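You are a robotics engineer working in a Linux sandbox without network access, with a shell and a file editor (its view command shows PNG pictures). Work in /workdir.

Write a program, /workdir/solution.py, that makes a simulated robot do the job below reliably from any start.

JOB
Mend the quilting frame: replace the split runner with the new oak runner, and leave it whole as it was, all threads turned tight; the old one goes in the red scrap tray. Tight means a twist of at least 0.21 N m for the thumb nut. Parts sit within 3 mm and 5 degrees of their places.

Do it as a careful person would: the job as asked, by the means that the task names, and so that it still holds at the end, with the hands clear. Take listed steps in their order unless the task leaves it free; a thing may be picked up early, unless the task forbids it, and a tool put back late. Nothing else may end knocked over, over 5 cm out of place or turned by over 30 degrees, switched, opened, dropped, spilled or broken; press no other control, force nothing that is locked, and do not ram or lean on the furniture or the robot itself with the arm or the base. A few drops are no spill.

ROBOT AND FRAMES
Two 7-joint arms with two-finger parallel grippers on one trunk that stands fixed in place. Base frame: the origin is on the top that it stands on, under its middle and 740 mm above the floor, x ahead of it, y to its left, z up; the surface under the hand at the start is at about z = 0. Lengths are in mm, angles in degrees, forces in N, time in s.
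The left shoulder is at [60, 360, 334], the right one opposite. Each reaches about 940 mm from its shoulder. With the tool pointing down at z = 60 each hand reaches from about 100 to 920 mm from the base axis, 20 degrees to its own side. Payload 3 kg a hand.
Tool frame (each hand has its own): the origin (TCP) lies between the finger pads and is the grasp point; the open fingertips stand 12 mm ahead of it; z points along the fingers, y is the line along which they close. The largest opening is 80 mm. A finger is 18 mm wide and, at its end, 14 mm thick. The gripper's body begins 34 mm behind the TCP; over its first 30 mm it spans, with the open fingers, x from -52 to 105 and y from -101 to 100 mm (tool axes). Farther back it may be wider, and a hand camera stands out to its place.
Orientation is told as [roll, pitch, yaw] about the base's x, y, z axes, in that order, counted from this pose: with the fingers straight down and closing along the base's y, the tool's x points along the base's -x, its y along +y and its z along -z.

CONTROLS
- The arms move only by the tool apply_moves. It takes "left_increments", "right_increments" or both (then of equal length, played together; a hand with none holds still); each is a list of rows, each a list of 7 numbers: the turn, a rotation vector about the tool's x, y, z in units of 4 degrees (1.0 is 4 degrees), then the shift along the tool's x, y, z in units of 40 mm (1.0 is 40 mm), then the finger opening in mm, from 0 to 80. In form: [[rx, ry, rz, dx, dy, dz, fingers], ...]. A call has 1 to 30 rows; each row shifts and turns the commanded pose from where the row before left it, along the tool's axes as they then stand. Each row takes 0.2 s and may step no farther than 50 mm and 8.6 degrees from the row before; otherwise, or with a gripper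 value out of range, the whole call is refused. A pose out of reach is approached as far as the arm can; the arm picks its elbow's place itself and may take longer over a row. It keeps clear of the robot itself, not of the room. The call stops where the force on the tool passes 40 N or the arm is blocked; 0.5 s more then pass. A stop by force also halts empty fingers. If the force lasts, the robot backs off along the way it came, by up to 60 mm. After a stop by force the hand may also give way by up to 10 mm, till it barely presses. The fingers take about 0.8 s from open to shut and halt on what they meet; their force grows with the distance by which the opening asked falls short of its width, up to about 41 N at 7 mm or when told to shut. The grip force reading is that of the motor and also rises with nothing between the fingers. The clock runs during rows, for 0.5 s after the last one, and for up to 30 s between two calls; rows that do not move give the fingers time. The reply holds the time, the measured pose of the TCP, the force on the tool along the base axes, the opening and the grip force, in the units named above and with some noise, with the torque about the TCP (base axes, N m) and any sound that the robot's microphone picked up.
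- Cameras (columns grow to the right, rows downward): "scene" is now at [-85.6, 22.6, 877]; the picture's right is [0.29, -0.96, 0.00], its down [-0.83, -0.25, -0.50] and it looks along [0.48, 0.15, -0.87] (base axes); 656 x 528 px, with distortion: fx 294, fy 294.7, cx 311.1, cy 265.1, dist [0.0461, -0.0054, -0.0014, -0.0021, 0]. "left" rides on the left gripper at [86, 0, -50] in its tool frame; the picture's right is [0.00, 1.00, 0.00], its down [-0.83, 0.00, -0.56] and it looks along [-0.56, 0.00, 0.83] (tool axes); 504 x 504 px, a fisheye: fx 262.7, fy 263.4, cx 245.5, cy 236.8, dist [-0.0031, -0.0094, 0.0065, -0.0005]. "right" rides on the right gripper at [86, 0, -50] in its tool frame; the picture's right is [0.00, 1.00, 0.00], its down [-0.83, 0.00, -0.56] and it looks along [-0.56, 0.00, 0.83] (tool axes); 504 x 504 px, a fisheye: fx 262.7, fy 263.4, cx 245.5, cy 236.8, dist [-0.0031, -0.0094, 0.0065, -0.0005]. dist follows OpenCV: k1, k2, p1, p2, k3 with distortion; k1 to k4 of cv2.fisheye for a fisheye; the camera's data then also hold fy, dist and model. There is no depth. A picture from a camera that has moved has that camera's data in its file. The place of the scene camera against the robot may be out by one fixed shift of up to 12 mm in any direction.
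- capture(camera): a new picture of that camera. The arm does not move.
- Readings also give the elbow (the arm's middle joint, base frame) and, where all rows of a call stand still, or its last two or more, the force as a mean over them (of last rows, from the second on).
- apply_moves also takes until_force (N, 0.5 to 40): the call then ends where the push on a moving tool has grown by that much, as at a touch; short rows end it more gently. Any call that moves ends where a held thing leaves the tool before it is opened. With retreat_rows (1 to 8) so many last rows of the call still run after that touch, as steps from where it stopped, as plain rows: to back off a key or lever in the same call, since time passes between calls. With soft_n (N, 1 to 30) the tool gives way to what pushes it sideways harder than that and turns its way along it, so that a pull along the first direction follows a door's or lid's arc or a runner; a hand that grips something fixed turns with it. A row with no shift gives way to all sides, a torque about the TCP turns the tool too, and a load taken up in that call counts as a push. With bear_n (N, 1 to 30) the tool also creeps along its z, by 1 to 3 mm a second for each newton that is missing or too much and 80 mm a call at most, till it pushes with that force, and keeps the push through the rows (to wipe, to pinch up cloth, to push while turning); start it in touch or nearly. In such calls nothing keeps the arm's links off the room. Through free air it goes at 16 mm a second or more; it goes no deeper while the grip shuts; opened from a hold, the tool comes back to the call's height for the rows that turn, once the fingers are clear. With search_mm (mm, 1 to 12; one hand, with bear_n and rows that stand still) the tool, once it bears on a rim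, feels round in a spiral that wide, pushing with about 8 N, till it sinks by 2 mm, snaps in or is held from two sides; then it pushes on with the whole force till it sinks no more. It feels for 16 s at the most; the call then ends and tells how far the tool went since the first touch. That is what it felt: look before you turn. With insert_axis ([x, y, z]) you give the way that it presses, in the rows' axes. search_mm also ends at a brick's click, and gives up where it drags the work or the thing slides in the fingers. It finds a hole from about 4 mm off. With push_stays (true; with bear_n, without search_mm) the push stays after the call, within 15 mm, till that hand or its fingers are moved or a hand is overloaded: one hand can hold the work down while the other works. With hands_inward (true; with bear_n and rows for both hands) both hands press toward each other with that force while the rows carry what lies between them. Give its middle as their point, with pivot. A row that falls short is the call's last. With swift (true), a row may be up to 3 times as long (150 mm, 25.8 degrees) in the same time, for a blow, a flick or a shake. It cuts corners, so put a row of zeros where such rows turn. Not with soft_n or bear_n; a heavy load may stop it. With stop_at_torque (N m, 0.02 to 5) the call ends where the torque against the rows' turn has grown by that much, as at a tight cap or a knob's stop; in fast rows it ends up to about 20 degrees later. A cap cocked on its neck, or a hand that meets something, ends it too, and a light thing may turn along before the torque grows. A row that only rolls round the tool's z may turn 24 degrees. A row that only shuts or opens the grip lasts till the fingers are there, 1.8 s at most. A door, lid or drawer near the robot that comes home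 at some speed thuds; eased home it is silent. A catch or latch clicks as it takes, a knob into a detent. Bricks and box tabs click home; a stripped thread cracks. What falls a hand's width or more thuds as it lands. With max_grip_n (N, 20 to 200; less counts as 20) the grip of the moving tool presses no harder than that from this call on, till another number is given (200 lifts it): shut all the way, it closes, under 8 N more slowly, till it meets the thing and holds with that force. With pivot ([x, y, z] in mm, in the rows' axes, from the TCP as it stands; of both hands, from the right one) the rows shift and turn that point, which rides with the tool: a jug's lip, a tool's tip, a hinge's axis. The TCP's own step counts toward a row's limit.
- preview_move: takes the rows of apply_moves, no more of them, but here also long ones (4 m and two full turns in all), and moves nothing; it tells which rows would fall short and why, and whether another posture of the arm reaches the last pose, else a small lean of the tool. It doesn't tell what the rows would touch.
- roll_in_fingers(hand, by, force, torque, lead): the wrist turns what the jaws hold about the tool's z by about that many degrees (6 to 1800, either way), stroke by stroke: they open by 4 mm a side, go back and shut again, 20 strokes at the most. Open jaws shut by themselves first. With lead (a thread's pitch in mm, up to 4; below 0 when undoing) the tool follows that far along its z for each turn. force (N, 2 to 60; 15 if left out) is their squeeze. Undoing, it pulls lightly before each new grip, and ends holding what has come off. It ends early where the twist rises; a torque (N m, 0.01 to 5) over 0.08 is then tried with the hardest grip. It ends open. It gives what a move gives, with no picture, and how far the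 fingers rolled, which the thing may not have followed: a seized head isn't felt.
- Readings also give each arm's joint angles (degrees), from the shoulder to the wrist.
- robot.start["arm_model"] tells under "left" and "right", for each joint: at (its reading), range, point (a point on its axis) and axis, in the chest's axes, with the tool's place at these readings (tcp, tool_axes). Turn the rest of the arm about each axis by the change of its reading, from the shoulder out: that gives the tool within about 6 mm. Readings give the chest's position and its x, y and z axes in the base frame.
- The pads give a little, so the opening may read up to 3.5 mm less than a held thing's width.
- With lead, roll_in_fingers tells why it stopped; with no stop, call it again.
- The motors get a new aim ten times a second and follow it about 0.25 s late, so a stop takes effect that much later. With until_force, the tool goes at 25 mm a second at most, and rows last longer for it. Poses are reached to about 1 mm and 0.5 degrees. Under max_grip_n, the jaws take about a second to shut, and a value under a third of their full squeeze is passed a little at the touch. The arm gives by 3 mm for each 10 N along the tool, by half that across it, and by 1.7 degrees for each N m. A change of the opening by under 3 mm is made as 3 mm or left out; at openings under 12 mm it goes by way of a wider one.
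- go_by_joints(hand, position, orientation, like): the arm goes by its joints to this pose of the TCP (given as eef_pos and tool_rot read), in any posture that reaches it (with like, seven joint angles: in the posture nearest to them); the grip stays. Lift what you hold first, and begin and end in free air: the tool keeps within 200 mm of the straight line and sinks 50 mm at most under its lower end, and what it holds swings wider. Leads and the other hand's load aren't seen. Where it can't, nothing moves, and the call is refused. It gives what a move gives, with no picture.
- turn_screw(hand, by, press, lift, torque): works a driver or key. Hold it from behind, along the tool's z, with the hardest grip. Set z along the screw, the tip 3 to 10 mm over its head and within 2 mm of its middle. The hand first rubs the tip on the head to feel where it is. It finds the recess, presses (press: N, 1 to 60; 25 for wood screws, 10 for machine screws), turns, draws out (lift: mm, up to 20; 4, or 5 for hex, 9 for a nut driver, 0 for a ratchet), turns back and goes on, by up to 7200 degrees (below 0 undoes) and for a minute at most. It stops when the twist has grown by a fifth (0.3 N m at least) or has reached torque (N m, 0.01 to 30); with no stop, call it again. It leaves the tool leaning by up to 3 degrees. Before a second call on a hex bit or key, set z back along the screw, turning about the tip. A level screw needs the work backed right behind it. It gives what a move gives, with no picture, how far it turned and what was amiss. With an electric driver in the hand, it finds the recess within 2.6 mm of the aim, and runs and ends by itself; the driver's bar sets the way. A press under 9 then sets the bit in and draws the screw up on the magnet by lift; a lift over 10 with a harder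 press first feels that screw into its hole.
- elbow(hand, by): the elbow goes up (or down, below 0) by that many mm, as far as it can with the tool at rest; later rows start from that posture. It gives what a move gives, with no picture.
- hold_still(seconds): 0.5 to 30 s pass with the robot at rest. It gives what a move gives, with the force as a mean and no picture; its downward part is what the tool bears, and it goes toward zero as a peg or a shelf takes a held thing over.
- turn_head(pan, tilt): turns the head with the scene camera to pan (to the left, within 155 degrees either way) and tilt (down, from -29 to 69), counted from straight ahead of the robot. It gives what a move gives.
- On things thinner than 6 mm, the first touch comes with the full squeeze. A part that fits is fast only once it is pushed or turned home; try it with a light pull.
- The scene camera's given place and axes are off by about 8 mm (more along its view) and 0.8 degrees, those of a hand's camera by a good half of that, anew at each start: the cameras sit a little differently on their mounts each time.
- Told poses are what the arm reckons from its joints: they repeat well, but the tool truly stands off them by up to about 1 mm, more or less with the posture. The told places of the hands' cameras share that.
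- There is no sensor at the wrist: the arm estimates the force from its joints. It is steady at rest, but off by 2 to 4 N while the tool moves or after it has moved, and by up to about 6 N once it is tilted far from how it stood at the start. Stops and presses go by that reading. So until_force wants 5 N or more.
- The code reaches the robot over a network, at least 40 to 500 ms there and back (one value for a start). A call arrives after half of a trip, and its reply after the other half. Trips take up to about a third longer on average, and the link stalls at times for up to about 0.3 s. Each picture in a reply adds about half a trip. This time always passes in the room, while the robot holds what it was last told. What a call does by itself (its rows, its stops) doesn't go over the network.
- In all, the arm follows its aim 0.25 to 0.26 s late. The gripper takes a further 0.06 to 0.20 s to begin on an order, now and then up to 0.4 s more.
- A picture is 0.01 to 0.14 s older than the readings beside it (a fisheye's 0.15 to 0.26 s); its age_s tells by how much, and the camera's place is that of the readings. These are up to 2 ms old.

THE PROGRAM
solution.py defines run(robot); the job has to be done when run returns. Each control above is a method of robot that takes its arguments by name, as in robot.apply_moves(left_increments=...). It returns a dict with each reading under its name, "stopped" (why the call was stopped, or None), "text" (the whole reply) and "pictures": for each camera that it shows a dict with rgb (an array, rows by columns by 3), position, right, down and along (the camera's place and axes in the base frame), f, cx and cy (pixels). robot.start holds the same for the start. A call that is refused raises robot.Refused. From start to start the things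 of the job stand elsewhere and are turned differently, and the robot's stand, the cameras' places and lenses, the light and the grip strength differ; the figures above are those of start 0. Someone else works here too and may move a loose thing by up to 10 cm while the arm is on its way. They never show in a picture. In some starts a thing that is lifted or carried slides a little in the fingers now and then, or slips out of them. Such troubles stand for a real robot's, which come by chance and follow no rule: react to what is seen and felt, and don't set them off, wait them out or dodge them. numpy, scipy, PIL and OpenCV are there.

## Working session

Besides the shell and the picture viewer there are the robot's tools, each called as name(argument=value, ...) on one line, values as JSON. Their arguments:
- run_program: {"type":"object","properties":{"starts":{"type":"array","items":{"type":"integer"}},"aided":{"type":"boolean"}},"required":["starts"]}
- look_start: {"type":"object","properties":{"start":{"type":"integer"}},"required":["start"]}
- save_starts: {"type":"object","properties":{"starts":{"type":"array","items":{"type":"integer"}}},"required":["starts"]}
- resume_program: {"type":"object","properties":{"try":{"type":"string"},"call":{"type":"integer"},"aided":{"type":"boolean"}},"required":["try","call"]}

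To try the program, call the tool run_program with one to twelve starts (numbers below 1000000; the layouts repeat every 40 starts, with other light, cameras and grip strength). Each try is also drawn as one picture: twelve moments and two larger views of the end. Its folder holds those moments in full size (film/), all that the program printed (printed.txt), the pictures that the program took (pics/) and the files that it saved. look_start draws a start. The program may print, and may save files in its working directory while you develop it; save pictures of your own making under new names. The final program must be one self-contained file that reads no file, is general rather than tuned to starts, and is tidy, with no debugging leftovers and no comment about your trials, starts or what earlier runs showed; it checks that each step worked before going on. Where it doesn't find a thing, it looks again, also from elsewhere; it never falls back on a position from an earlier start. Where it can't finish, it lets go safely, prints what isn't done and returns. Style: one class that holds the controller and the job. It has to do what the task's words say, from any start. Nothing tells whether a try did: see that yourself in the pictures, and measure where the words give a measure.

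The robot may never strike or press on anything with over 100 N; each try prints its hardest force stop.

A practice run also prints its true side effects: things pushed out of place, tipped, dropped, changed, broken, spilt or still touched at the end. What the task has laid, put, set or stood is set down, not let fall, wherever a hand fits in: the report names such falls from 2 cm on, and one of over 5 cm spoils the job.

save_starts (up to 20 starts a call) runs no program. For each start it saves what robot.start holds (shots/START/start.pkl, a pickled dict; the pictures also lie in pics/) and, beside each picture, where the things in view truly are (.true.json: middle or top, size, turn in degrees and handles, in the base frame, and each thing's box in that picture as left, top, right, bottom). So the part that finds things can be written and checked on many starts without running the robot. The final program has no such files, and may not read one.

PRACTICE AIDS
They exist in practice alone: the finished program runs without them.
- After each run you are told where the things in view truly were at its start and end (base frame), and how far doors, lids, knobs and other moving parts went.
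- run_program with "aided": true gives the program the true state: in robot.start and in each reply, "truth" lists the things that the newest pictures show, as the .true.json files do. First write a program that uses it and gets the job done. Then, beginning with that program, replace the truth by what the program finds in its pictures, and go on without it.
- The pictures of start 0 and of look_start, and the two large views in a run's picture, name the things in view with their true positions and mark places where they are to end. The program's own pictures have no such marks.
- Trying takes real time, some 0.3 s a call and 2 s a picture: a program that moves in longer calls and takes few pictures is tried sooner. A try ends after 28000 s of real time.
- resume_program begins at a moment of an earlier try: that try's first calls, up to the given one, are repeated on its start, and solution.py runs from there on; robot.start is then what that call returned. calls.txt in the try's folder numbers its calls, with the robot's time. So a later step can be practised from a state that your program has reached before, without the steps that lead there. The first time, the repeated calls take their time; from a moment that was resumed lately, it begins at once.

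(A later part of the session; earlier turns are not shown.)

```bash
cd /workdir/dev; sed -n 1,430p src/b_job.py
```

```text
# ---------------------------------------------------------------- the robot and the job

HANDS = {'right': 1, 'left': -1}
OTHER = {'right': 'left', 'left': 'right'}
TRAVEL = 150.0                  # height of the TCP between places
REACH = (310.0, 770.0)          # from the shoulder, with the fingers down
LIMBS = np.hypot([316.0, 384.0], 82.5)  # upper arm and forearm
WRIST_AT = np.array([-88.0, 207.0])     # the forearm's end from the TCP, outward and up
WRIST = (-197.0, 103.0)         # the part of the last joint's range that is used
REST = (5.0, 330.0, 560.0)      # azimuth outward, distance from the shoulder and height of a resting hand
MEETING = (450.0, 0.0, 400.0)   # where one hand passes a part to the other
FACING = [5.0, -16.0, 4.0, 149.0, 97.0, 84.0, -43.0]    # the joints of an arm whose hand points at the other one
OPEN, AJAR = 44.0, 38.0         # openings of the fingers: to come down round a part, and to turn past a nut
OFF_CENTRE = 70.0               # a bar that is held farther from its middle is laid down and taken anew
TIP = 38.0                      # how far the open hand goes sideways to tip a part off its side
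PITCH = 1.25                    # of the thread
THREAD_TOP = 89.7               # height of a nut's underside where it leaves the thread
STROKE = 300.0                  # of the wrist
TIGHT = (0.28, 0.23)            # N m that a nut has to be felt to hold, early and after many strokes; 0.21 is asked
LIGHT, FIRM, FULL = 22.0, 42.0, 200.0   # N: grips; the light one slips over a nut that has come home
AWKWARD = 25.0                  # the cost of a grip from which on another way is sought
MAP_MIDDLE, MAP_HALF, MAP_CELL = np.array([400.0, 50.0]), 130, 5.0
LEVEL = (10, 10, 1.5, 0.1, 0.1, 5)      # how far the six numbers of a fit may go for a thing that lies flat
LOOSE = (10, 10, 8, 1, 1, 5)
FLAT = (10, 10, 0.1, 0.1, 0.1, 5)
FAR = (20, 20, 5, 0.5, 0.5, 5)
FALLEN = (10, 10, 10, 6, 10, 5)
IN_FINGERS = (2, 1, 5, 0.7, 5, 1.5)

HAND_POINTS = np.array([(x, s * y, z) for s in SIDES for xs, ys, z in
                        [((-9, 9), (22, 36), -12), ((-12, 12), (62,), 15), ((-35, -12, 12, 35), (101,), 34),
                         ((-40, 45), (30, 55, 80), 34), ((-60, -80, -105), (35,), 34), ((52, -105), (10,), 34),
                         ((0,), (70,), 34)] for x in xs for y in ys], float)


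def footprint(form):
    x, y = np.meshgrid(np.linspace(-1, 1, max(3, int(form.half[0] / 12))), (-1, 1))
    return np.c_[x.ravel() * form.half[0], y.ravel() * form.half[1], np.zeros(x.size)]


def raised(matrix, z):
    """The same pose at height z."""
    return pose(z=z - matrix[2, 3]) @ matrix


def levelled(matrix, z):
    return pose(*matrix[:2, 3], z, heading(matrix))


def apart(first, second):
    return np.linalg.norm(first[:2, 3] - second[:2, 3])


def depth_in(placed, points, margin):
    """How deep each point lies in any of the shapes, each with its pose, if they are grown by a margin."""
    return np.max([(body.half + margin - np.abs(carry(np.linalg.inv(at), points) - body.middle)).min(1)
                   for form, at in placed for body in form.solids], 0)


def distance_from(mask):
    return MAP_CELL * cv2.distanceTransform((~mask).astype(np.uint8), cv2.DIST_L2, 5).clip(0, 999)


def without_specks(mask):
    return cv2.morphologyEx(mask.astype(np.uint8), cv2.MORPH_OPEN, np.ones((5, 5))) > 0


def part(name, forms, seat=None):
    """A part is mounted at its seat on the stand, is held with a grip, or lies at its pose; it waits on its spot."""
    return SimpleNamespace(name=name, forms=forms, form=forms[0], seat=seat, mounted=seat is not None, pose=None,
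                           spot=None, grip=None, looks=None, first_looks=None, lost=False, fallen=False)


class FrameMender:
    """Drives the two arms through the repair, finding everything in the cameras' pictures."""

    def __init__(self, robot):
        self.robot = robot
        self.state = dict(robot.start)
        chest = np.array(self.state['chest position'])
        self.shoulder = {hand: chest + self.state['arm_model'][hand]['point'][0] for hand in HANDS}
        self.aim = {hand: self.reading(hand) for hand in HANDS}
        self.opening = {hand: min(80.0, self.state[hand + '_grip_width']) for hand in HANDS}
        self.held = dict.fromkeys(HANDS)
        self.resting = dict.fromkeys(HANDS, False)
        self.correction = {camera: np.zeros(6) for camera in ('scene', *HANDS)}
        self.mount = {hand: np.linalg.inv(self.reading(hand)) @ view_of(self.state['pictures'][hand], np.zeros(6)).told
                      for hand in HANDS}
        self.bias = {hand: np.eye(4) for hand in HANDS}
        self.calibrated = set()

        self.nuts = [part(f'thumb nut {k + 1}', NUTS, pose(s * STUD_X, t * STUD_Y, STRETCHER_TOP))
                     for k, (s, t) in enumerate(product(SIDES, SIDES))]
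        self.stretchers = [part(f'stretcher {k + 1}', STRETCHERS, pose(s * STUD_X, 0, RUNNER_TOP, 90))
                           for k, s in enumerate(SIDES)]
        self.sound = part('sound runner', RUNNERS, pose(0, STUD_Y, FOOT_TOP))
        self.split = part('split runner', SPLIT_RUNNERS, pose(0, -STUD_Y, FOOT_TOP))
        self.new = part('new runner', RUNNERS, self.split.seat)
        self.new.mounted = False
        self.tray = part('scrap tray', [TRAY])
        self.parts = [*self.nuts, *self.stretchers, self.sound, self.split, self.new, self.tray]
        self.stand = None
        self.leaflet = None
        self.maps = None
        self.slid = []
        self.shunned = []
        self.barred = []

    # ------------------------------------------------------------ arms

    def call(self, name, **arguments):
        reply = getattr(self.robot, name)(**arguments)
        self.state.update(reply)
        return reply

    def reading(self, hand):
        roll, pitch, yaw = self.state[hand + '_tool_rot']
        return pose(*self.state[hand + '_eef_pos'], yaw, pitch, roll)

    def tool(self, hand):
        """The hand's pose, in agreement with its camera."""
        return self.reading(hand) @ self.bias[hand]

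    def check_hold(self, hand):
        """Raises if a held part is no longer between the fingers."""
        thing = self.held[hand]
        if thing is not None and abs(self.state[hand + '_grip_width'] - 2 * thing.form.half[1]) > 4.5:
            self.let_go(hand, 0)
            thing.lost = True
            raise RuntimeError(f'{thing.name} slipped out of the fingers')

    def play(self, hand, steps, **options):
        """Plays steps, each six numbers of a nudge and an opening. Tells whether they ran to their end."""
        self.resting[hand] = False
        for first in range(0, len(steps), 30):
            some = np.array(steps[first:first + 30], float)
            rows = np.c_[some[:, 3:6] * [-1, 1, -1] / 4, some[:, :3] * [-1, 1, -1] / 40, some[:, 6]]
            reply = self.call('apply_moves', **{hand + '_increments': rows.tolist()}, **options)
            self.opening[hand] = some[-1, 6]
            for step in some:
                self.aim[hand] = self.aim[hand] @ nudge(step)
            miss = difference(self.aim[hand], self.reading(hand))
            stopped = reply['stopped'] or np.linalg.norm(miss[:3]) > 6 or np.linalg.norm(miss[3:]) > 4
            if stopped:
                self.aim[hand] = self.reading(hand)
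            self.check_hold(hand)
            if stopped:
                return False
        return True

    def pause(self, hand, opening=None, **options):
        """Stands still for a row, or till the fingers are at a new opening."""
        return self.play(hand, [[0] * 6 + [self.opening[hand] if opening is None else opening]], **options)

    def trace(self, hand, path, **options):
        return self.play(hand, [[*difference(a, b), self.opening[hand]] for a, b in zip(path, path[1:])], **options)

    def shift(self, hand, change, pace=25.0, **options):
        """Nudges the aim along a straight line, by pace mm a row at the most."""
        count = int(max(1, np.ceil(np.linalg.norm(change[:3]) / pace), np.ceil(np.linalg.norm(change[3:]) / 7)))
        return self.trace(hand, [nudge(np.asarray(change) * k / count) for k in range(count + 1)], **options)

    def glide(self, hand, target, pace=25.0, **options):
        return self.shift(hand, difference(self.aim[hand], target @ np.linalg.inv(self.bias[hand])), pace, **options)

    def rise(self, hand, by, pace=25.0, **options):
        return self.shift(hand, difference(self.aim[hand], pose(z=by) @ self.aim[hand]), pace, **options)

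    def settle(self, hand, target):
        """Goes to a pose nearby and works off what the joints' friction leaves."""
        for gain in (1.0,) + (0.7,) * 4 + (0.5,) * 9:
            error = difference(self.tool(hand), target)
            there = np.linalg.norm(error[:2]) < 0.3 and np.all(np.abs(error[2:]) < [1.5, 0.6, 0.6, 0.14])
            if there or not self.shift(hand, gain * error, 12.0):
                break

    def touch_down(self, hand, lowest, force=5.0):
        """Lowers the hand gently till it meets something or its TCP is at lowest; gives the height reached."""
        self.rise(hand, lowest - self.tool(hand)[2, 3], 1.8, until_force=force)
        return self.tool(hand)[2, 3]

    def circle_down(self, hand, depth, radius):
        """Lowers the hand along a helix that ends on its own axis, so that a hole can find its stud."""
        share = np.linspace(0, 1, 29)
        sway = radius * np.minimum(1, 7 * np.minimum(share, 1 - share)) * np.exp(9j * np.pi * share)
        path = [pose(*point) @ self.aim[hand] for point in np.c_[sway.real, sway.imag, -depth * share].round(1)]
        self.trace(hand, path, until_force=10.0)

    def station(self, hand, tool):
        """A level hand's azimuth and distance from its shoulder, its height and its last joint's angle."""
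        x, y = tool[:2, 3] - self.shoulder[hand][:2]
        azimuth = np.degrees(np.arctan2(y, x))
        middle = np.mean(WRIST)
        wrist = middle + wrap(HANDS[hand] * (azimuth - heading(tool)) - middle)
        return np.array([azimuth, np.hypot(x, y), tool[2, 3], wrist])

    def at_station(self, hand, station):
        azimuth, radius, z, wrist = station
        x, y = self.shoulder[hand][:2] + radius * np.array([np.cos(np.radians(azimuth)), np.sin(np.radians(azimuth))])
        return pose(x, y, z, azimuth - HANDS[hand] * wrist)

    def slopes(self, hand, station):
        """How steeply upper arm and forearm rise at a station, with the elbow up in the arm's own plane."""
        out, up = station[1:3] + WRIST_AT - [0, self.shoulder[hand][2]]
        span = np.hypot(out, up)
        bends = np.arccos(np.clip((LIMBS ** 2 + span ** 2 - LIMBS[::-1] ** 2) / (2 * LIMBS * span), -1, 1))
        return np.degrees(np.arctan2(up, out) + bends * SIDES)

    def sweep(self, hand, start, end):
        """The poses that a hand passes while its joints turn evenly from one station to another."""
        stations = np.linspace(start, end, 12)
        slopes = np.radians(np.linspace(self.slopes(hand, start), self.slopes(hand, end), 12))
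        wrists = np.c_[np.cos(slopes) @ LIMBS, np.sin(slopes) @ LIMBS + self.shoulder[hand][2]]
        stations[:, 1:3] = wrists - WRIST_AT
        return [self.at_station(hand, station) for station in stations]

    def lean(self, hand, station):
        """By how much too far an elbow that is drawn back stands out to its side, where a wall may be."""
        behind = max(0.0, -LIMBS[0] * np.cos(np.radians(self.slopes(hand, station)[0])))
        return max(0.0, HANDS[hand] * behind * np.sin(np.radians(station[0])) - 50)

    def by_joints(self, hand, target, like):
        """Goes by the joints to a pose. Tells whether it got there."""
        orientation = Rotation.from_matrix(target[:3, :3]).as_euler('xyz', degrees=True)
        try:
            reply = self.call('go_by_joints', hand=hand, position=target[:3, 3].tolist(),
                              orientation=orientation.tolist(), like=[float(angle) for angle in like])
        except self.robot.Refused:
            return False
        self.resting[hand] = False
        self.aim[hand] = self.reading(hand) if reply['stopped'] else target
        self.check_hold(hand)
        return not reply['stopped']

    def swing(self, hand, station):
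        upper, fore = self.slopes(hand, station)
        like = [HANDS[hand] * station[0], 75.4 - upper, 0, 26.8 + upper - fore, 0, 77.8 + fore, station[3]]
        return self.by_joints(hand, self.at_station(hand, station), like)

    def routes(self, hand, start, end):
        """Ways to a station, each a list of stations; first that which keeps the hand and its load clearest."""
        obstacles, thing = self.obstacles(), self.held[hand]
        load = np.empty((0, 3)) if thing is None else carry(thing.grip, footprint(thing.form))
        points = np.vstack([HAND_POINTS, load])

        def cost(stations):
            tools = [tool for a, b in zip([start, *stations], stations) for tool in self.sweep(hand, a, b)]
            gaps = np.array([self.gap(carry(tool, points), obstacles) for tool in tools])
            lean = sum(self.lean(hand, self.station(hand, tool)) for tool in tools)
            return (np.maximum(0, 25 - gaps) + 10 * np.maximum(0, 8 - gaps)).sum() + 5 * lean + 5 * len(stations)

        least = cost([end])
        if least < 15:
            yield [end]
        routes = [] if least < 15 else [[end]]
        for share, radius, higher in product((0, 0.5, 1), (None, 340, 420, 560), (0, 90)):
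            hub = start + share * (end - start)
            hub[1:3] = radius or hub[1], min(hub[2] + higher, REST[2])
            routes.append([np.r_[hub[:3], start[3]], np.r_[hub[:3], end[3]], end])
        yield from sorted(routes, key=cost)

    def lift(self, hand):
        height = self.tool(hand)[2, 3]
        return height > TRAVEL - 5 or self.rise(hand, TRAVEL - height)

    def go(self, hand, end):
        """Lifts a hand and brings it to a station, by another way if the first fails."""
        for rank in (0, 1, 3, 6):
            self.lift(hand)
            route = next(islice(self.routes(hand, self.station(hand, self.tool(hand)), end), rank, None))
            if all(self.swing(hand, station) for station in route):
                return
        self.barred.append((hand, self.at_station(hand, end)))
        raise RuntimeError(f'the {hand} arm found no way')

    def travel(self, hand, target):
        """Brings a hand over the things on the table to a level pose that is no lower than TRAVEL."""
        self.rest(OTHER[hand])
        self.lift(hand)
        target = levelled(target, max(TRAVEL, target[2, 3]))
        start, end = self.station(hand, self.tool(hand)), self.station(hand, target)
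        near = np.linalg.norm(target[:3, 3] - self.tool(hand)[:3, 3]) < 100 and abs(end[3] - start[3]) < 30
        if not (near and self.glide(hand, target)):
            self.go(hand, end)

    def rest(self, hand):
        """Puts an arm up and to its own side, out of the other's way and of the scene camera's view."""
        if not self.resting[hand]:
            self.go(hand, np.array([-HANDS[hand] * REST[0], *REST[1:], 0.0]))
            self.resting[hand] = True

    # ------------------------------------------------------------ room to work

    def where(self, thing, stand=None):
        return (self.stand if stand is None else stand) @ thing.seat if thing.mounted else thing.pose

    def obstacles(self, without=(), stand=None, frame=True, spots=False):
        """The upright solids round the work: robot, frame, loose things and, if asked, the spots kept for them."""
        stand = self.stand if stand is None else stand
        placed = [(solid(33, 33, 0, 900, axis=2), np.eye(4)), (solid(76, 76, 0, 108, axis=2), np.eye(4))]
        placed += [(solid(95, 95, 0, 420, axis=2), pose(*shoulder[:2])) for shoulder in self.shoulder.values()]
        if self.leaflet is not None:
            placed += [(body, self.leaflet) for body in LEAFLET_SOLIDS]
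        if frame and stand is not None:
            placed += [(body, stand) for body in STAND.solids]
        for thing in self.parts:
            if any(thing is other for other in without):
                continue
            lies = thing.grip is None and (frame and stand is not None if thing.mounted else thing.pose is not None)
            places = [self.where(thing, stand) if lies and not thing.lost else None, thing.spot if spots else None]
            placed += [(thing.form.solids[0], matrix) for matrix in places if matrix is not None]
        middles = np.array([carry(matrix, body.middle) for body, matrix in placed])
        halves = np.array([body.half for body, _ in placed])
        return SimpleNamespace(middle=middles[:, :2], half=halves[:, :2], top=middles[:, 2] + halves[:, 2],
                               axes=np.array([matrix[:2, :2] for _, matrix in placed]),
                               round=np.array([body.axis == 2 for body, _ in placed]))

    def on_map(self, name, points):
        cells = np.round((points[:, :2] - MAP_MIDDLE) / MAP_CELL).astype(int).clip(-MAP_HALF, MAP_HALF) + MAP_HALF
        return getattr(self.maps, name)[cells[:, 1], cells[:, 0]]

    def gap(self, points, obstacles):
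        """The least level distance of the points from anything that stands as high as they are."""
        local = np.einsum('pki,kij->pkj', points[:, None, :2] - obstacles.middle, obstacles.axes)
        over = np.abs(local) - obstacles.half
        distance = np.where(obstacles.round, np.linalg.norm(local, axis=2) - obstacles.half[:, 0],
                            np.linalg.norm(over.clip(0), axis=2) + over.max(2).clip(None, 0))
        gap = np.where(points[:, 2:] < obstacles.top + 2, distance, 999).min()
        if self.maps is not None:
            for name, height in (('clutter', 70), ('tall', 300)):
                gap = min(gap, np.where(points[:, 2] < height, self.on_map(name, points), 999).min())
        return gap

    def strain(self, hand, tool, obstacles, margin=10.0, any_wrist=False):
        """By how many mm a hand's pose is out of reach or too near to something; 0 if it is good."""
        station, points = self.station(hand, tool), carry(tool, HAND_POINTS)
        radius, wrist, place, shoulder = station[1], station[3], tool[:2, 3], self.shoulder[hand][:2]
        other = self.shoulder[OTHER[hand]][:2]
        nearest = shoulder + (place - shoulder) * np.clip(-shoulder @ (place - shoulder) / radius ** 2, 0, 1)
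        parked = other + REST[1] * np.array([np.cos(np.radians(REST[0])), HANDS[hand] * np.sin(np.radians(REST[0]))])
        gap = self.gap(points, obstacles)
        excess = [REACH[0] - radius, radius - REACH[1], 5 * (radius - REACH[1] - 20), 2 * (margin - gap), -5 * gap,
                  150 - np.linalg.norm(points[:, :2] - other, axis=1).min(), 170 - np.linalg.norm(place - parked),
                  40 - place[0], self.lean(hand, station), 105 - np.linalg.norm(nearest)]
        excess += [AWKWARD for name, failed in self.barred
                   if name == hand and apart(failed, tool) < 40 and abs(wrap(heading(failed) - heading(tool))) < 20]
        if not any_wrist:
            excess += [10 * (WRIST[0] - wrist), 10 * (wrist - WRIST[1])]
        return np.maximum(0, excess).sum()

    def goals(self, thing, target, stand=None):
        """The poses that a part may take at its 'seat', its 'spot' or in the 'tray', each with a cost."""
        stand = self.stand if stand is None else stand
        if target == 'tray':
            place = self.tray.pose @ pose(z=4)
        else:
            place = stand @ thing.seat if target == 'seat' else thing.spot
        if not thing.form.round:
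            reversed_cost = 6 if thing.form is STRETCHER and target == 'seat' else 0
            return [(place, 0), (place @ pose(yaw=180), reversed_cost)]
        outward = np.degrees(np.arctan2(*(place[:2, 3] - stand[:2, 3])[::-1]))
        return [(pose(*place[:3, 3], outward + turn), abs(turn) / 100 * (target == 'seat'))
                for turn in range(-180, 180, 30)]

    def wrist_way(self, hand, tool):
        return abs(self.station(hand, tool)[3] - self.state[hand + '_joint angles'][6])

    def best_goal(self, hand, grip, goals, obstacles):
        """The cost of the goal that a hand best brings a part to, and that goal."""
        hold = np.linalg.inv(grip)
        return min(((cost + self.strain(hand, goal @ hold, obstacles) + self.wrist_way(hand, goal @ hold) / 500, goal)
                    for goal, cost in goals), key=lambda option: option[0])

    def best_grip(self, thing, source, goals, obstacles, hands=HANDS):
        """The hand and grip with which a part is best taken at source and brought to one of the goals.

        A goal out of reach counts only so much, since the other hand can take the part over from the table.
        """
        loose = source is thing.pose and not thing.mounted
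        farthest = max(0, thing.form.half[0] - (10 if loose else 90))
        offsets = sorted((offset for offset in range(-140, 141, 20) if abs(offset) <= farthest), key=abs)
        depth, options = thing.form.depth, []
        for hand, offset in product(hands, offsets):
            cost = abs(offset) / 15 + 10 * (abs(offset) > OFF_CENTRE)
            cost += (hand not in self.calibrated) + 0.2 * self.resting[hand]
            if options and cost >= min(option.cost for option in options):
                continue
            if thing.form.round:
                tools = [pose(*source[:2, 3], source[2, 3] + depth, yaw) for yaw in range(0, 360, 30)]
                grips = [pose(z=-depth)] * len(tools)
                if thing.mounted:
                    cost += max(self.strain(hand, tool, obstacles, any_wrist=True) for tool in tools)
            else:
                grips = [pose(offset, 0, -depth, yaw) for yaw in (0, 180)]
                tools = [source @ np.linalg.inv(grip) for grip in grips]
            onward = [self.best_goal(hand, grip, goals, obstacles)[0] if goals else 0 for grip in grips[:2]]
            for k, (tool, grip) in enumerate(zip(tools, grips)):
                own = self.strain(hand, tool, obstacles) + self.wrist_way(hand, tool) / 500
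                own += min(onward[k % 2], AWKWARD + 5)
                options.append(SimpleNamespace(hand=hand, tool=tool, grip=grip, cost=cost + own))
        return min(options, key=lambda option: option.cost)

    def handiness(self, thing, place, obstacles):
        """How much more it costs each hand than the better one to get at a part in a place."""
        costs = np.array([self.best_grip(thing, place, [], obstacles, [hand]).cost for hand in HANDS])
        return costs - costs.min()

    def keep_spot(self, thing):
        """Chooses bare table near the frame for a part to wait on, handy for bringing it there and for fetching it."""
        seat, obstacles, outline_ = self.stand @ thing.seat, self.obstacles([thing, self.tray]), footprint(thing.form)
        fetch = self.handiness(thing, self.goals(thing, 'tray' if thing is self.split else 'seat')[0][0], obstacles)
        if thing.grip is None:
            bring = self.handiness(thing, self.where(thing), obstacles)
        else:
            bring = np.array([0 if self.held[hand] is thing else np.inf for hand in HANDS])
        obstacles = self.obstacles([thing], spots=True)
        grid = np.array(list(product(range(-440, 441, 20), repeat=2))) + self.stand[:2, 3]
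        grid = grid[self.on_map('bare', grid) >= 30]
        costs = np.linalg.norm(grid - seat[:2, 3], axis=1) / 100
        reach = np.min([np.linalg.norm(grid - shoulder[:2], axis=1) for shoulder in self.shoulder.values()], 0)
        costs += ((380 - reach).clip(0) + (reach - 670).clip(0) + (240 - np.linalg.norm(grid, axis=1)).clip(0)) / 25
        for place in self.shunned:
            costs += (100 - np.linalg.norm(grid - place, axis=1)).clip(0)
        if self.leaflet is not None:
            local = np.abs((grid - self.leaflet[:2, 3]) @ self.leaflet[:2, :2]) - LEAFLET_SOLIDS[0].half[:2]
            costs += (170 - np.linalg.norm(local.clip(0), axis=1)).clip(0) / 12
        yaws = (0,) if thing.form.round else heading(seat) + np.arange(0, 180, 22.5)
        best, room = (np.inf, None), 18.0 + TIP * (thing.form.roll == 90)
```

```bash
cd /workdir/dev; sed -n 431,850p src/b_job.py
```

```text
        for index in np.argsort(costs):
            if costs[index] >= best[0]:
                break
            for yaw in yaws:
                thing.spot = pose(*grid[index], 0, yaw)
                points = carry(thing.spot, outline_)
                beyond = self.on_map('beyond', points).max()
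                cost = (costs[index] + beyond / 60 + max(0, beyond - 80) / 3
                        + max(0, 90 - self.on_map('inland', points).min()) / 30
                        + max(0, 20 - self.on_map('bare', points).min()) + max(0, room + 17 - self.gap(points, obstacles)))
                if cost < best[0]:
                    tools = [goal @ pose(z=15) for goal, _ in self.goals(thing, 'spot')]
                    tools = tools[::len(tools) // 4 or 1]
                    strains = [min(self.strain(hand, tool, obstacles, room) for tool in tools) for hand in HANDS]
                    cost += min(bring + strains) + min(fetch + strains) / 2
                    best = min(best, (cost, thing.spot), key=lambda option: option[0])
        thing.spot = best[1]
        if best[0] > 4 * AWKWARD:
            raise RuntimeError(f'there is no room to lay {thing.name} down')

    def job_strain(self, stand):
        """How awkward the whole job would be with the frame standing so."""
        total, gone = 0.0, []
        for thing in (*self.nuts, *self.stretchers, self.split):
            gone.append(thing)
            goals = self.goals(thing, 'tray', stand) if thing is self.split else []
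            total += self.best_grip(thing, stand @ thing.seat, goals, self.obstacles([*gone, self.tray], stand)).cost
        obstacles = self.obstacles([*gone, self.new], stand)
        return total + self.best_grip(self.new, self.new.pose, self.goals(self.new, 'seat', stand), obstacles).cost

    def best_slide(self, stand, axis, distance):
        """The bar, and the grip on it, by which the frame is best slid along one of its axes."""
        end = stand @ nudge(distance * np.eye(6)[axis])
        bars = self.stretchers if axis == 0 else (self.sound, self.split, self.new)
        bars = [bar for bar in bars if bar.mounted]
        if not bars:
            return SimpleNamespace(cost=np.inf)
        obstacles, options = self.obstacles(frame=False), []
        for bar, hand, yaw in product(bars, HANDS, (0, 180)):
            grip = pose(z=-19 if axis else -15, yaw=yaw)
            tools = [place @ bar.seat @ np.linalg.inv(grip) for place in (stand, end)]
            wrists = [self.station(hand, tool)[3] for tool in tools]
            cost = sum(self.strain(hand, tool, obstacles) for tool in tools) + 100 * (abs(wrists[0] - wrists[1]) > 90)
            cost += (bar.seat[axis, 3] * distance < 0) + 2 * (hand not in self.calibrated)
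            options.append(SimpleNamespace(bar=bar, hand=hand, tool=tools[0], grip=grip, cost=cost))
        best = min(options, key=lambda option: option.cost)
        rim = np.vstack([carry(pose(0, s * STUD_Y, FOOT_TOP), footprint(RUNNER)) for s in SIDES]
                        + [carry(pose(x, 0, 0, yaw), footprint(STRETCHER) * [1, 1.3, 1])
                           for x, yaw in ((-STUD_X, 90), (0, 0), (STUD_X, 90))])
        gaps = [self.gap(carry(stand @ nudge(way * np.eye(6)[axis]), rim), obstacles)
                for way in np.linspace(0, distance, 8)]
        best.cost += 5 * max(0, min(20, gaps[0] - 2) - min(gaps))
        best.cost += max(0, self.on_map('beyond', carry(end, rim)).max() - 130)
        return best

    def plan_slides(self, strain):
        """The shortest slides of the frame, each (axis, distance), that leave little strain for where it then stands."""
        def effort(slides):
            return sum(4 + abs(distance) / 40 for _, distance in slides)

        steps = [d for d in range(-210, 211, 30) if d]
        plans = [[]] + [[(axis, d)] for axis in (0, 1) for d in steps]
        plans += [[(axis, a), (1 - axis, b)] for axis in (0, 1) for a in steps for b in steps]
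        best = (np.inf, [])
        for slides in sorted(plans, key=effort):
            cost, stand = effort(slides), self.stand
            if cost + 4 >= best[0]:
                break
            for axis, distance in slides:
                cost += self.best_slide(stand, axis, distance).cost
                stand = stand @ nudge(distance * np.eye(6)[axis])
            if cost + 4 < best[0]:
                best = min(best, (cost + strain(stand), slides), key=lambda option: option[0])
        return best[1]

    # ------------------------------------------------------------ seeing

    def frame_model(self):
        return [(STAND, np.eye(4))] + [(thing.form, thing.seat) for thing in self.parts if thing.mounted]

    def look(self, hand):
        """A view from a hand's camera; it also follows what the hand holds."""
        self.pause(hand)
        view = view_of(self.call('capture', camera=hand)['pictures'][hand], self.correction[hand])
        view.hand = view.told @ np.linalg.inv(self.mount[hand])
        self.bias[hand] = np.linalg.inv(self.reading(hand)) @ view.hand
        view.blocks = [(hand_solids(self.state[hand + '_grip_width']), view.hand)]
        thing = self.held[hand]
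        if thing is not None:
            self.follow(view, thing)
            view.blocks.append((thing.form.solids, view.hand @ thing.grip))
        return view

    def follow(self, view, thing):
        """Measures how a held part sits in the fingers: once as it is taken, and then by how its look changes."""
        model, to_hand = [(thing.form, np.eye(4))], np.linalg.inv(view.hand)
        if thing.looks is None:
            spread = (0.3, 1, 0.6, 0.1, 0.1, 1) if thing.form.round else (3, 2, 0.5, 0.5, 0.5, 2)
            thing.grip = to_hand @ fit([view], model, view.hand @ thing.grip, spread, (2, 2, 1, 0.5)).pose
            thing.looks = to_hand @ fit([view], model, view.hand @ thing.grip, IN_FINGERS, (1, 0.5, 0.5)).pose
            thing.first_looks = thing.looks
            return
        before, prior = view.hand @ thing.looks, view.hand @ thing.first_looks
        result = fit([view], model, before, IN_FINGERS, (2, 1, 0.5, 0.5), prior)
        points = seen_edges(view, model, result.pose)[:, :3]
        moves = project(view, carry(result.pose, points)) - project(view, carry(before, points))
        if result.score > 0.55 and np.percentile(np.linalg.norm(moves, axis=1), 80) < 0.8:
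            return
        starts = [view.hand @ pose(0, 0, z, 0, pitch) @ thing.looks for z, pitch in product((0, -3, -6), (-8, 0, 8))]
        results = [fit([view], model, start, IN_FINGERS, (5, 5, 3, 2, 1, 0.5), prior) for start in starts]
        looks = to_hand @ max([result] + results, key=lambda found: found.score * found.support).pose
        thing.grip, thing.looks = looks @ np.linalg.inv(thing.looks) @ thing.grip, looks

    def behind(self, view, placed):
        """The view, less what these shapes, each with its pose, cover in it."""
        return SimpleNamespace(**{**vars(view), 'blocks': view.blocks + [(form.solids, at) for form, at in placed]})

    def surroundings(self, thing):
        """The shapes and poses of the stand and of the other parts whose places are known."""
        others = [other for other in self.parts if other is not thing and other is not self.tray
                  and other.grip is None and not other.lost and self.where(other) is not None]
        return [(STAND, self.stand)] + [(other.form, self.where(other)) for other in others]

    def recognise(self, view, model, guess, radius, cell, turn=40, spread=LEVEL, allowed=lambda place: True):
        """The best fit of a model within radius of a guess, and turn degrees of its heading."""
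        extent = max(np.abs(seat[:2, 3]).max() + form.half[0] for form, seat in model)
        yaws = [0] if turn == 0 else np.arange(-turn, turn + 1e-6, 100 * cell / extent)
        starts = [guess] + search(view, model, guess[:3, 3], radius, heading(guess) + np.array(yaws), cell, 4)
        results = [fit([view], model, start, spread, (cell + 1, cell + 1, 2, 1, 1)) for start in starts]
        return max(results, key=lambda found: found.score * found.support * allowed(found.pose)
                   * (1.25 if apart(found.pose, guess) < 8 else 1))

    def see_frame(self, view, radius=130):
        """Finds the frame, as far as it is built, in a hand's view."""
        model = self.frame_model()
        result = fit([view], model, levelled(self.stand, 0), LEVEL, (3, 2, 1, 1))
        if result.score < 0.72 or apart(result.pose, self.stand) > 3:
            result = self.recognise(view, model, levelled(self.stand, 0), radius, 2.5)
        if result.score < 0.6 or result.support < 40:
            return False
        self.stand = levelled(result.pose, result.pose[2, 3])
        return True

    def plausible(self, view, thing, form, place):
        """Whether the tray is red inside its rim at a place; whether a part is borne there and runs through nothing."""
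        if thing is self.tray:
            edges = moved(place, seen_edges(view, [(TRAY, np.eye(4))], place))
            inside = (edges[:, :3] + 12 * edges[:, 6:9])[edges[:, 2] > place[2, 3] + 10]
            colours = sample(view.image, project(view, inside)[None])[0] if len(inside) else np.zeros((1, 3))
            return np.mean(colours[:, 0] > 1.8 * colours[:, 1]) > 0.6
        around = self.surroundings(thing)
        spine = carry(place, np.linspace([-0.8, 0, 1], [0.8, 0, 1], 9) * form.half)
        props = around + [(TRAY, self.tray.pose)] * (self.tray.pose is not None)
        borne = place[2, 3] < 8 or depth_in(props, carry(place, footprint(form)), 9).max() > 0
        return borne and np.mean(depth_in(around, spine, [4, 4, 1]) > 0) < 0.4

    def see_loose(self, view, thing, radius=130, turn=40):
        """Finds a part that is neither mounted nor held. One never seen before is supposed at the likeliest place."""
        def allowed(place):
            return self.plausible(view, thing, thing.form, place)

        view, far = self.behind(view, self.surroundings(thing)), not hasattr(view, 'hand')
        cell, spread = (4.0, FAR) if far else (2.0, FLAT if thing is self.tray else LEVEL)
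        guess = pose(*MAP_MIDDLE) if thing.pose is None else thing.pose if thing.fallen else levelled(thing.pose, 0)
        result = self.recognise(view, [(thing.form, np.eye(4))], guess, radius, cell, 0 if thing.form.round else turn,
                                spread, allowed)
        there = apart(result.pose, guess) < 8
        if there and (thing.fallen or thing.form.roll):
            found = result.score > 0.45 and result.doubt[1] < 1
        else:
            least = 0.55 if there else 0.62 if far or thing is self.tray else 0.7
            found = result.score > least and result.doubt[:2].max() < 0.8 * cell
        found = found and result.support > (16 if thing.forms is NUTS else 30) and allowed(result.pose)
        if found or thing.pose is None:
            thing.pose = result.pose if thing.fallen else levelled(result.pose, 0 if far else result.pose[2, 3])
        return found

    def see_mounted(self, view, thing, spread=(1, 1, 3, 2, 2, 0.5)):
        """The fit of one part on the frame, by itself."""
        others = [(other.form, self.where(other)) for other in self.parts if other.mounted and other is not thing]
        return fit([self.behind(view, others)], [(thing.form, np.eye(4))], self.where(thing), spread, (2, 2, 1, 1))

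    def sits(self, view, thing):
        """Whether a part is seen at its seat."""
        result = self.see_mounted(view, thing)
        error = difference(self.where(thing), result.pose)
        return (result.score > 0.5 and np.linalg.norm(error[:3]) < 2.5
                and (thing.form is NUT or np.abs(error[3:]).max() < 2))

    def studs(self, view):
        """The stand's pose by the studs and the nuts on them, for the bars have play."""
        fast = [(form, seat) for form, seat in self.frame_model() if form is STAND or form is NUT]
        bars = [(bar.form, self.where(bar)) for bar in self.parts if bar.mounted and bar.form is not NUT]
        result = fit([self.behind(view, bars)], fast, self.stand, (0.4, 0.4, 0.1, 0.01, 0.01, 0.15), (1, 0.7, 0.7))
        return levelled(result.pose, self.stand[2, 3])

    def vantage(self, place, z, yaws, hands=HANDS):
        """The hand and pose nearest to above a place from which it can look."""
        obstacles, shifts = self.obstacles(), (0, 40, -40, 80, -80, 120, -120, 170, -170, 230, -230)
        options = [(np.hypot(x, y) / 20 + 3 * (hand not in self.calibrated), hand, pose(*place + [x, y], z, yaw))
                   for hand, yaw, x, y in product(hands, yaws, shifts, shifts)]
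        return min(options, key=lambda option: option[0] + self.strain(*option[1:], obstacles, 20.0))[1:]

    def calibrate(self, hand):
        """Finds how a hand's camera truly sits, from views of the frame from four sides."""
        views, matches, mounts = [], [], []
        first, height = self.station(hand, self.stand)[0] - HANDS[hand] * (WRIST[1] - 15), 0.0
        for k, (side, z) in enumerate([(0, 230), (70, 180), (-70, 180), (0, 230), (70, 200)]):
            yaw = first + HANDS[hand] * 67.5 * k
            place = carry(pose(*self.stand[:2, 3], 0, yaw), [0, side, 0])[:2]
            self.travel(hand, self.vantage(place, z, [yaw], [hand])[1])
            view = self.look(hand)
            mounts.append(difference(self.mount[hand], np.linalg.inv(self.reading(hand)) @ view.told))
            for z in height + np.array([0, 7, -7, 14, -14, 21, -21]):
                found = self.recognise(view, self.frame_model(), raised(self.stand, z), 130, 3.0, spread=LOOSE)
                found = fit([view], self.frame_model(), found.pose, LOOSE, (3, 2, 1, 1))
                if found.score > 0.68:
                    break
            else:
                continue
            height = found.pose[2, 3]
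            if views and apart(found.pose, self.stand) > 30:
                views, matches = [], []
            self.stand = levelled(found.pose, 0)
            if self.split.mounted and not self.calibrated and self.redness(view, found.pose) < 0:
                self.stand, found.pose = self.stand @ pose(yaw=180), found.pose @ pose(yaw=180)
            views.append(view)
            matches.append(match(view, self.frame_model(), found.pose, 1))
        if len(views) < 4:
            return False
        prior, stand, correction = self.stand, self.stand, self.correction[hand]
        for widen in (4, 1, 0, 0, 0):
            matches = [SimpleNamespace(**{**vars(m), 'window': np.full(len(m.window), 1.5 * widen)}) if widen
                       else match(m.view, self.frame_model(), stand, 1) for m in matches]
            result = solve(matches, stand, prior, (30, 30, 0.1, 0.05, 0.05, 5), correction)
            stand, correction = result.pose, result.correction
            for view in views:
                view.camera = view.told @ nudge(correction)
        if result.score < 0.7:
            return False
        self.stand, self.correction[hand] = levelled(stand, 0), correction
        self.mount[hand] = self.mount[hand] @ nudge(np.mean(mounts, 0))
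        self.calibrated.add(hand)
        return True

    def redness(self, view, stand):
        """How much redder the runner taken for the sound one is than that taken for the split one, which is grey."""
        top = np.array([(x, y, 18) for x in range(-80, 81, 8) for y in (-12.5, -6, 6, 12.5)])
        colours = [sample(view.image, project(view, carry(stand @ bar.seat, top))[None])[0]
                   for bar in (self.sound, self.split)]
        sound, split = (np.median((colour[:, 0] + 10) / (colour[:, 1] + 10)) for colour in colours)
        return sound - split

    def ready(self, hand):
        if hand not in self.calibrated and not any(self.calibrate(hand) for _ in range(3)):
            raise RuntimeError(f'the {hand} camera could not be checked against the frame')

    def scene_view(self):
        for hand in HANDS:
            self.rest(hand)
        view = view_of(self.call('capture', camera='scene')['pictures']['scene'], self.correction['scene'])
        self.see_leaflet(view)
        return view

    def see_leaflet(self, view):
        found = find_leaflet(view)
        self.leaflet = self.leaflet if found is None else found

    def find_frame(self):
        """Looks for the frame all over the table with the scene camera, turning the head if need be."""
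        pan, tilt = self.state['head pan, tilt']
        for turn in (0, 30, -30):
            if turn:
                self.call('turn_head', pan=pan + turn, tilt=tilt)
            guess = pose(*MAP_MIDDLE) if self.stand is None else levelled(self.stand, 0)
            result = self.recognise(self.scene_view(), self.frame_model(), guess, 480, 4.0, 90, FAR)
            if result.score > 0.55:
                self.stand = levelled(result.pose, 0)
                return
        raise RuntimeError('the frame was not found')

    def overlook(self, place, z, yaws):
        """A view from above a place."""
        hand, tool = self.vantage(place, z, yaws)
        self.ready(hand)
        self.travel(hand, tool)
        return self.look(hand)

    def sight_frame(self):
        """Finds the frame from high above it; from other sides, and with the scene camera, if need be."""
        for attempt in range(4):
            if attempt == 2:
                self.find_frame()
            yaws = heading(self.stand) + 90 * attempt + np.array([0, 180])
            if self.see_frame(self.overlook(self.stand[:2, 3], 240, yaws), 250):
                return
        raise RuntimeError('the frame was not found')

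    def sight(self, thing):
        """Finds a loose part from high above where it is supposed to be, or else by a search."""
        for turn in (0, 90):
            view = self.overlook(thing.pose[:2, 3], 240, heading(thing.pose) + turn + np.array([0, 180]))
            if self.see_loose(view, thing, 280, 90):
                return
        self.find_lost(thing)

    def candidates(self, views, thing, middle):
        """Fits, in all the views at once, of a part near middle: on any of its sides and at any height."""
        for form, view, z in product(thing.forms, views, (0, 25, 50, 68, 82)):
            model, long = [(form, np.eye(4))], form.half[0] > 50
            yaws = [0] if form.round else np.arange(0, 180 if long else 360, 250 / form.half[0])
            for start in search(view, model, np.r_[middle, z], 170, yaws, 2.5, 2 if long else 4):
                start = fit([view], model, start, FALLEN, (4, 3, 2)).pose
                for turn in (0, 180) if long and form.roll == 90 else (0,):
                    found = fit(views, model, start @ pose(yaw=turn), FALLEN, (8, 5, 4, 2, 1, 1))
                    if found.pose[2, 3] > -3 and self.plausible(view, thing, form, found.pose):
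                        yield SimpleNamespace(form=form, **vars(found))

    def find_lost(self, thing):
        """Finds a part however it has come to rest, from three sides; where it went missing, then all over."""
        thing.lost, last = True, thing.pose[:2, 3]
        places = sorted(product((220, 500), (-300, 0, 300, 560)), key=lambda place: np.linalg.norm(place - last))
        for attempt, middle in enumerate([last, last, *np.array(places)]):
            views = []
            back, z = (130, 180) if attempt == 1 else (0, 220)
            for yaw in 60 * attempt + np.array([0, 120, 240]):
                place = carry(pose(*middle, 0, yaw), [-back, 0, 0])[:2]
                views.append(self.overlook(place, z, yaw + np.array([0, 30, -30])))
                self.see_frame(views[-1], 30)
            views = [self.behind(view, self.surroundings(thing)) for view in views]
            best = max(self.candidates(views, thing, middle), key=lambda found: found.score ** 2 * found.support,
                       default=None)
            score, support = (0.72 if attempt == 0 else 0.66, 100) if thing.form.half[0] > 50 and thing is not self.tray else (0.6, 36)
            if best is not None and best.score > score and best.support > support:
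                thing.form, thing.pose, thing.lost = best.form, best.pose, False
                thing.fallen = best.pose[2, 3] > 2.5
                return
        raise LookupError(f'{thing.name} was not found')

    def survey(self):
        """Takes stock with the scene camera: the new runner, the tray, and where the table is bare."""
        view, model = self.scene_view(), self.frame_model()
        found = self.recognise(view, model, self.stand, 130, 4.0, spread=FAR)
        if apart(found.pose, self.stand) < 45 and not self.correction['scene'].any():
            matches = [match(view, model, found.pose, 4)]
            matches[0].window = 4 * matches[0].window
            self.correction['scene'] = solve(matches, self.stand, self.stand, [0.1] * 6, np.zeros(6)).correction
            view.camera = view.told @ nudge(self.correction['scene'])
            self.see_leaflet(view)
        elif apart(found.pose, self.stand) > 20 and found.score > 0.55:
            self.stand = levelled(found.pose, 0)
        for thing in (self.tray, self.new):
            if not self.see_loose(view, thing, 480, 90):
                self.sight(thing)
                view = self.scene_view()
        maps = self.chart(view)
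        if self.maps is not None:
            maps.beyond = self.maps.beyond
        self.maps = maps

    def chart(self, view):
        """Maps of the table: distances from what isn't bare table, from clutter, from tall things; and beyond the work."""
        colours, known = plan_view(view, MAP_MIDDLE, MAP_HALF, MAP_CELL, 0)
        axis = np.arange(-MAP_HALF, MAP_HALF + 1) * MAP_CELL
        points = np.stack([*np.meshgrid(axis + MAP_MIDDLE[0], axis + MAP_MIDDLE[1]), np.zeros(known.shape)], -1).reshape(-1, 3)
        eye = view.camera[:3, 3]
        rays = unit(points - eye)
        limbs = [(np.zeros(3), np.array([0, 0, 150.0]), 70)]
        for hand, shoulder in self.shoulder.items():
            elbow, tip = np.array(self.state[hand + '_elbow']), self.tool(hand)[:3, 3]
            limbs += [(shoulder * [1, 1, 0], shoulder, 140), (shoulder, elbow, 110), (elbow, tip + [0, 0, 200], 110),
                      (tip + [0, 0, 200], tip + [0, 0, 50], 135)]
        for first, second, radius in limbs:
            for centre in np.linspace(first, second, 8):
                known &= (np.linalg.norm(np.cross(centre - eye, rays), axis=1) > radius).reshape(known.shape)
        things = [(form.solids, self.stand @ seat) for form, seat in self.frame_model()]
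        things += [(thing.form.solids, thing.pose) for thing in self.parts if not thing.mounted and thing.pose is not None]
        for solids, matrix in things + ([] if self.leaflet is None else [(LEAFLET_SOLIDS, self.leaflet)]):
            known &= ~hidden(eye, points, matrix, solids, 14).reshape(known.shape)

        level = np.log(cv2.GaussianBlur(colours, (0, 0), 1.0) + 10)
        hue, light = level[..., 0] - level[..., 1], level.mean(2)
        near = np.linalg.norm(points[:, :2] - self.stand[:2, 3], axis=1).reshape(known.shape) < 350
        wood = known & near & (hue > np.median(hue[known & near & (hue > 0.2)]) - 0.1)
        hue, light = hue - np.median(hue[wood]), light - np.median(light[wood])
        mat = without_specks((hue < -0.45) & (light < 0.1) & (level[..., 1] > level[..., 2]))
        corners = np.vstack([carry(matrix, footprint(SimpleNamespace(half=solids[0].half))) for solids, matrix in things])
        corners = np.vstack([corners[:, :2], points[(mat & known).ravel(), :2], [(0, 0)]])
        work = np.zeros(known.shape, np.uint8)
        cv2.fillConvexPoly(work, cv2.convexHull(((corners - MAP_MIDDLE) / MAP_CELL + MAP_HALF).astype(np.int32)), 1)

        known_wood = known & (distance_from(mat) > 10)
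        strange = without_specks(known_wood & (np.abs(hue) > 0.13))
        other = without_specks(known_wood & ((np.abs(hue) > 0.09) | (light < -0.35)))
        tall = strange & (distance_from(without_specks(strange & (light > 0.15))) < 40)
        return SimpleNamespace(bare=distance_from(other | ~known), inland=distance_from(other),
                               clutter=distance_from(strange) - distance_from(~strange),
                               tall=distance_from(tall) - distance_from(~tall), beyond=distance_from(work > 0))

    # ------------------------------------------------------------ taking and laying down

    def let_go(self, hand, z):
        """Opens the fingers and notes the part as lying at height z."""
        thing, self.held[hand] = self.held[hand], None
        thing.pose = levelled(self.tool(hand) @ thing.grip, z)
        thing.grip = thing.looks = None
        self.pause(hand, 2 * thing.form.half[1] + 7)

    def locate(self, view, thing):
        """Where a part is by a close view, or None."""
        if not thing.mounted:
            return thing.pose if self.see_loose(view, thing) else None
        if not self.see_frame(view):
            return None
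        result = self.see_mounted(view, thing, (1, 1, 0.1, 0.05, 0.05, 0.5))
        return levelled(result.pose, result.pose[2, 3])

    def approach(self, thing, choose):
        """Brings the open fingers round a part, looking again on the way; choose gives the grip for where it is."""
        choice = choose()
```

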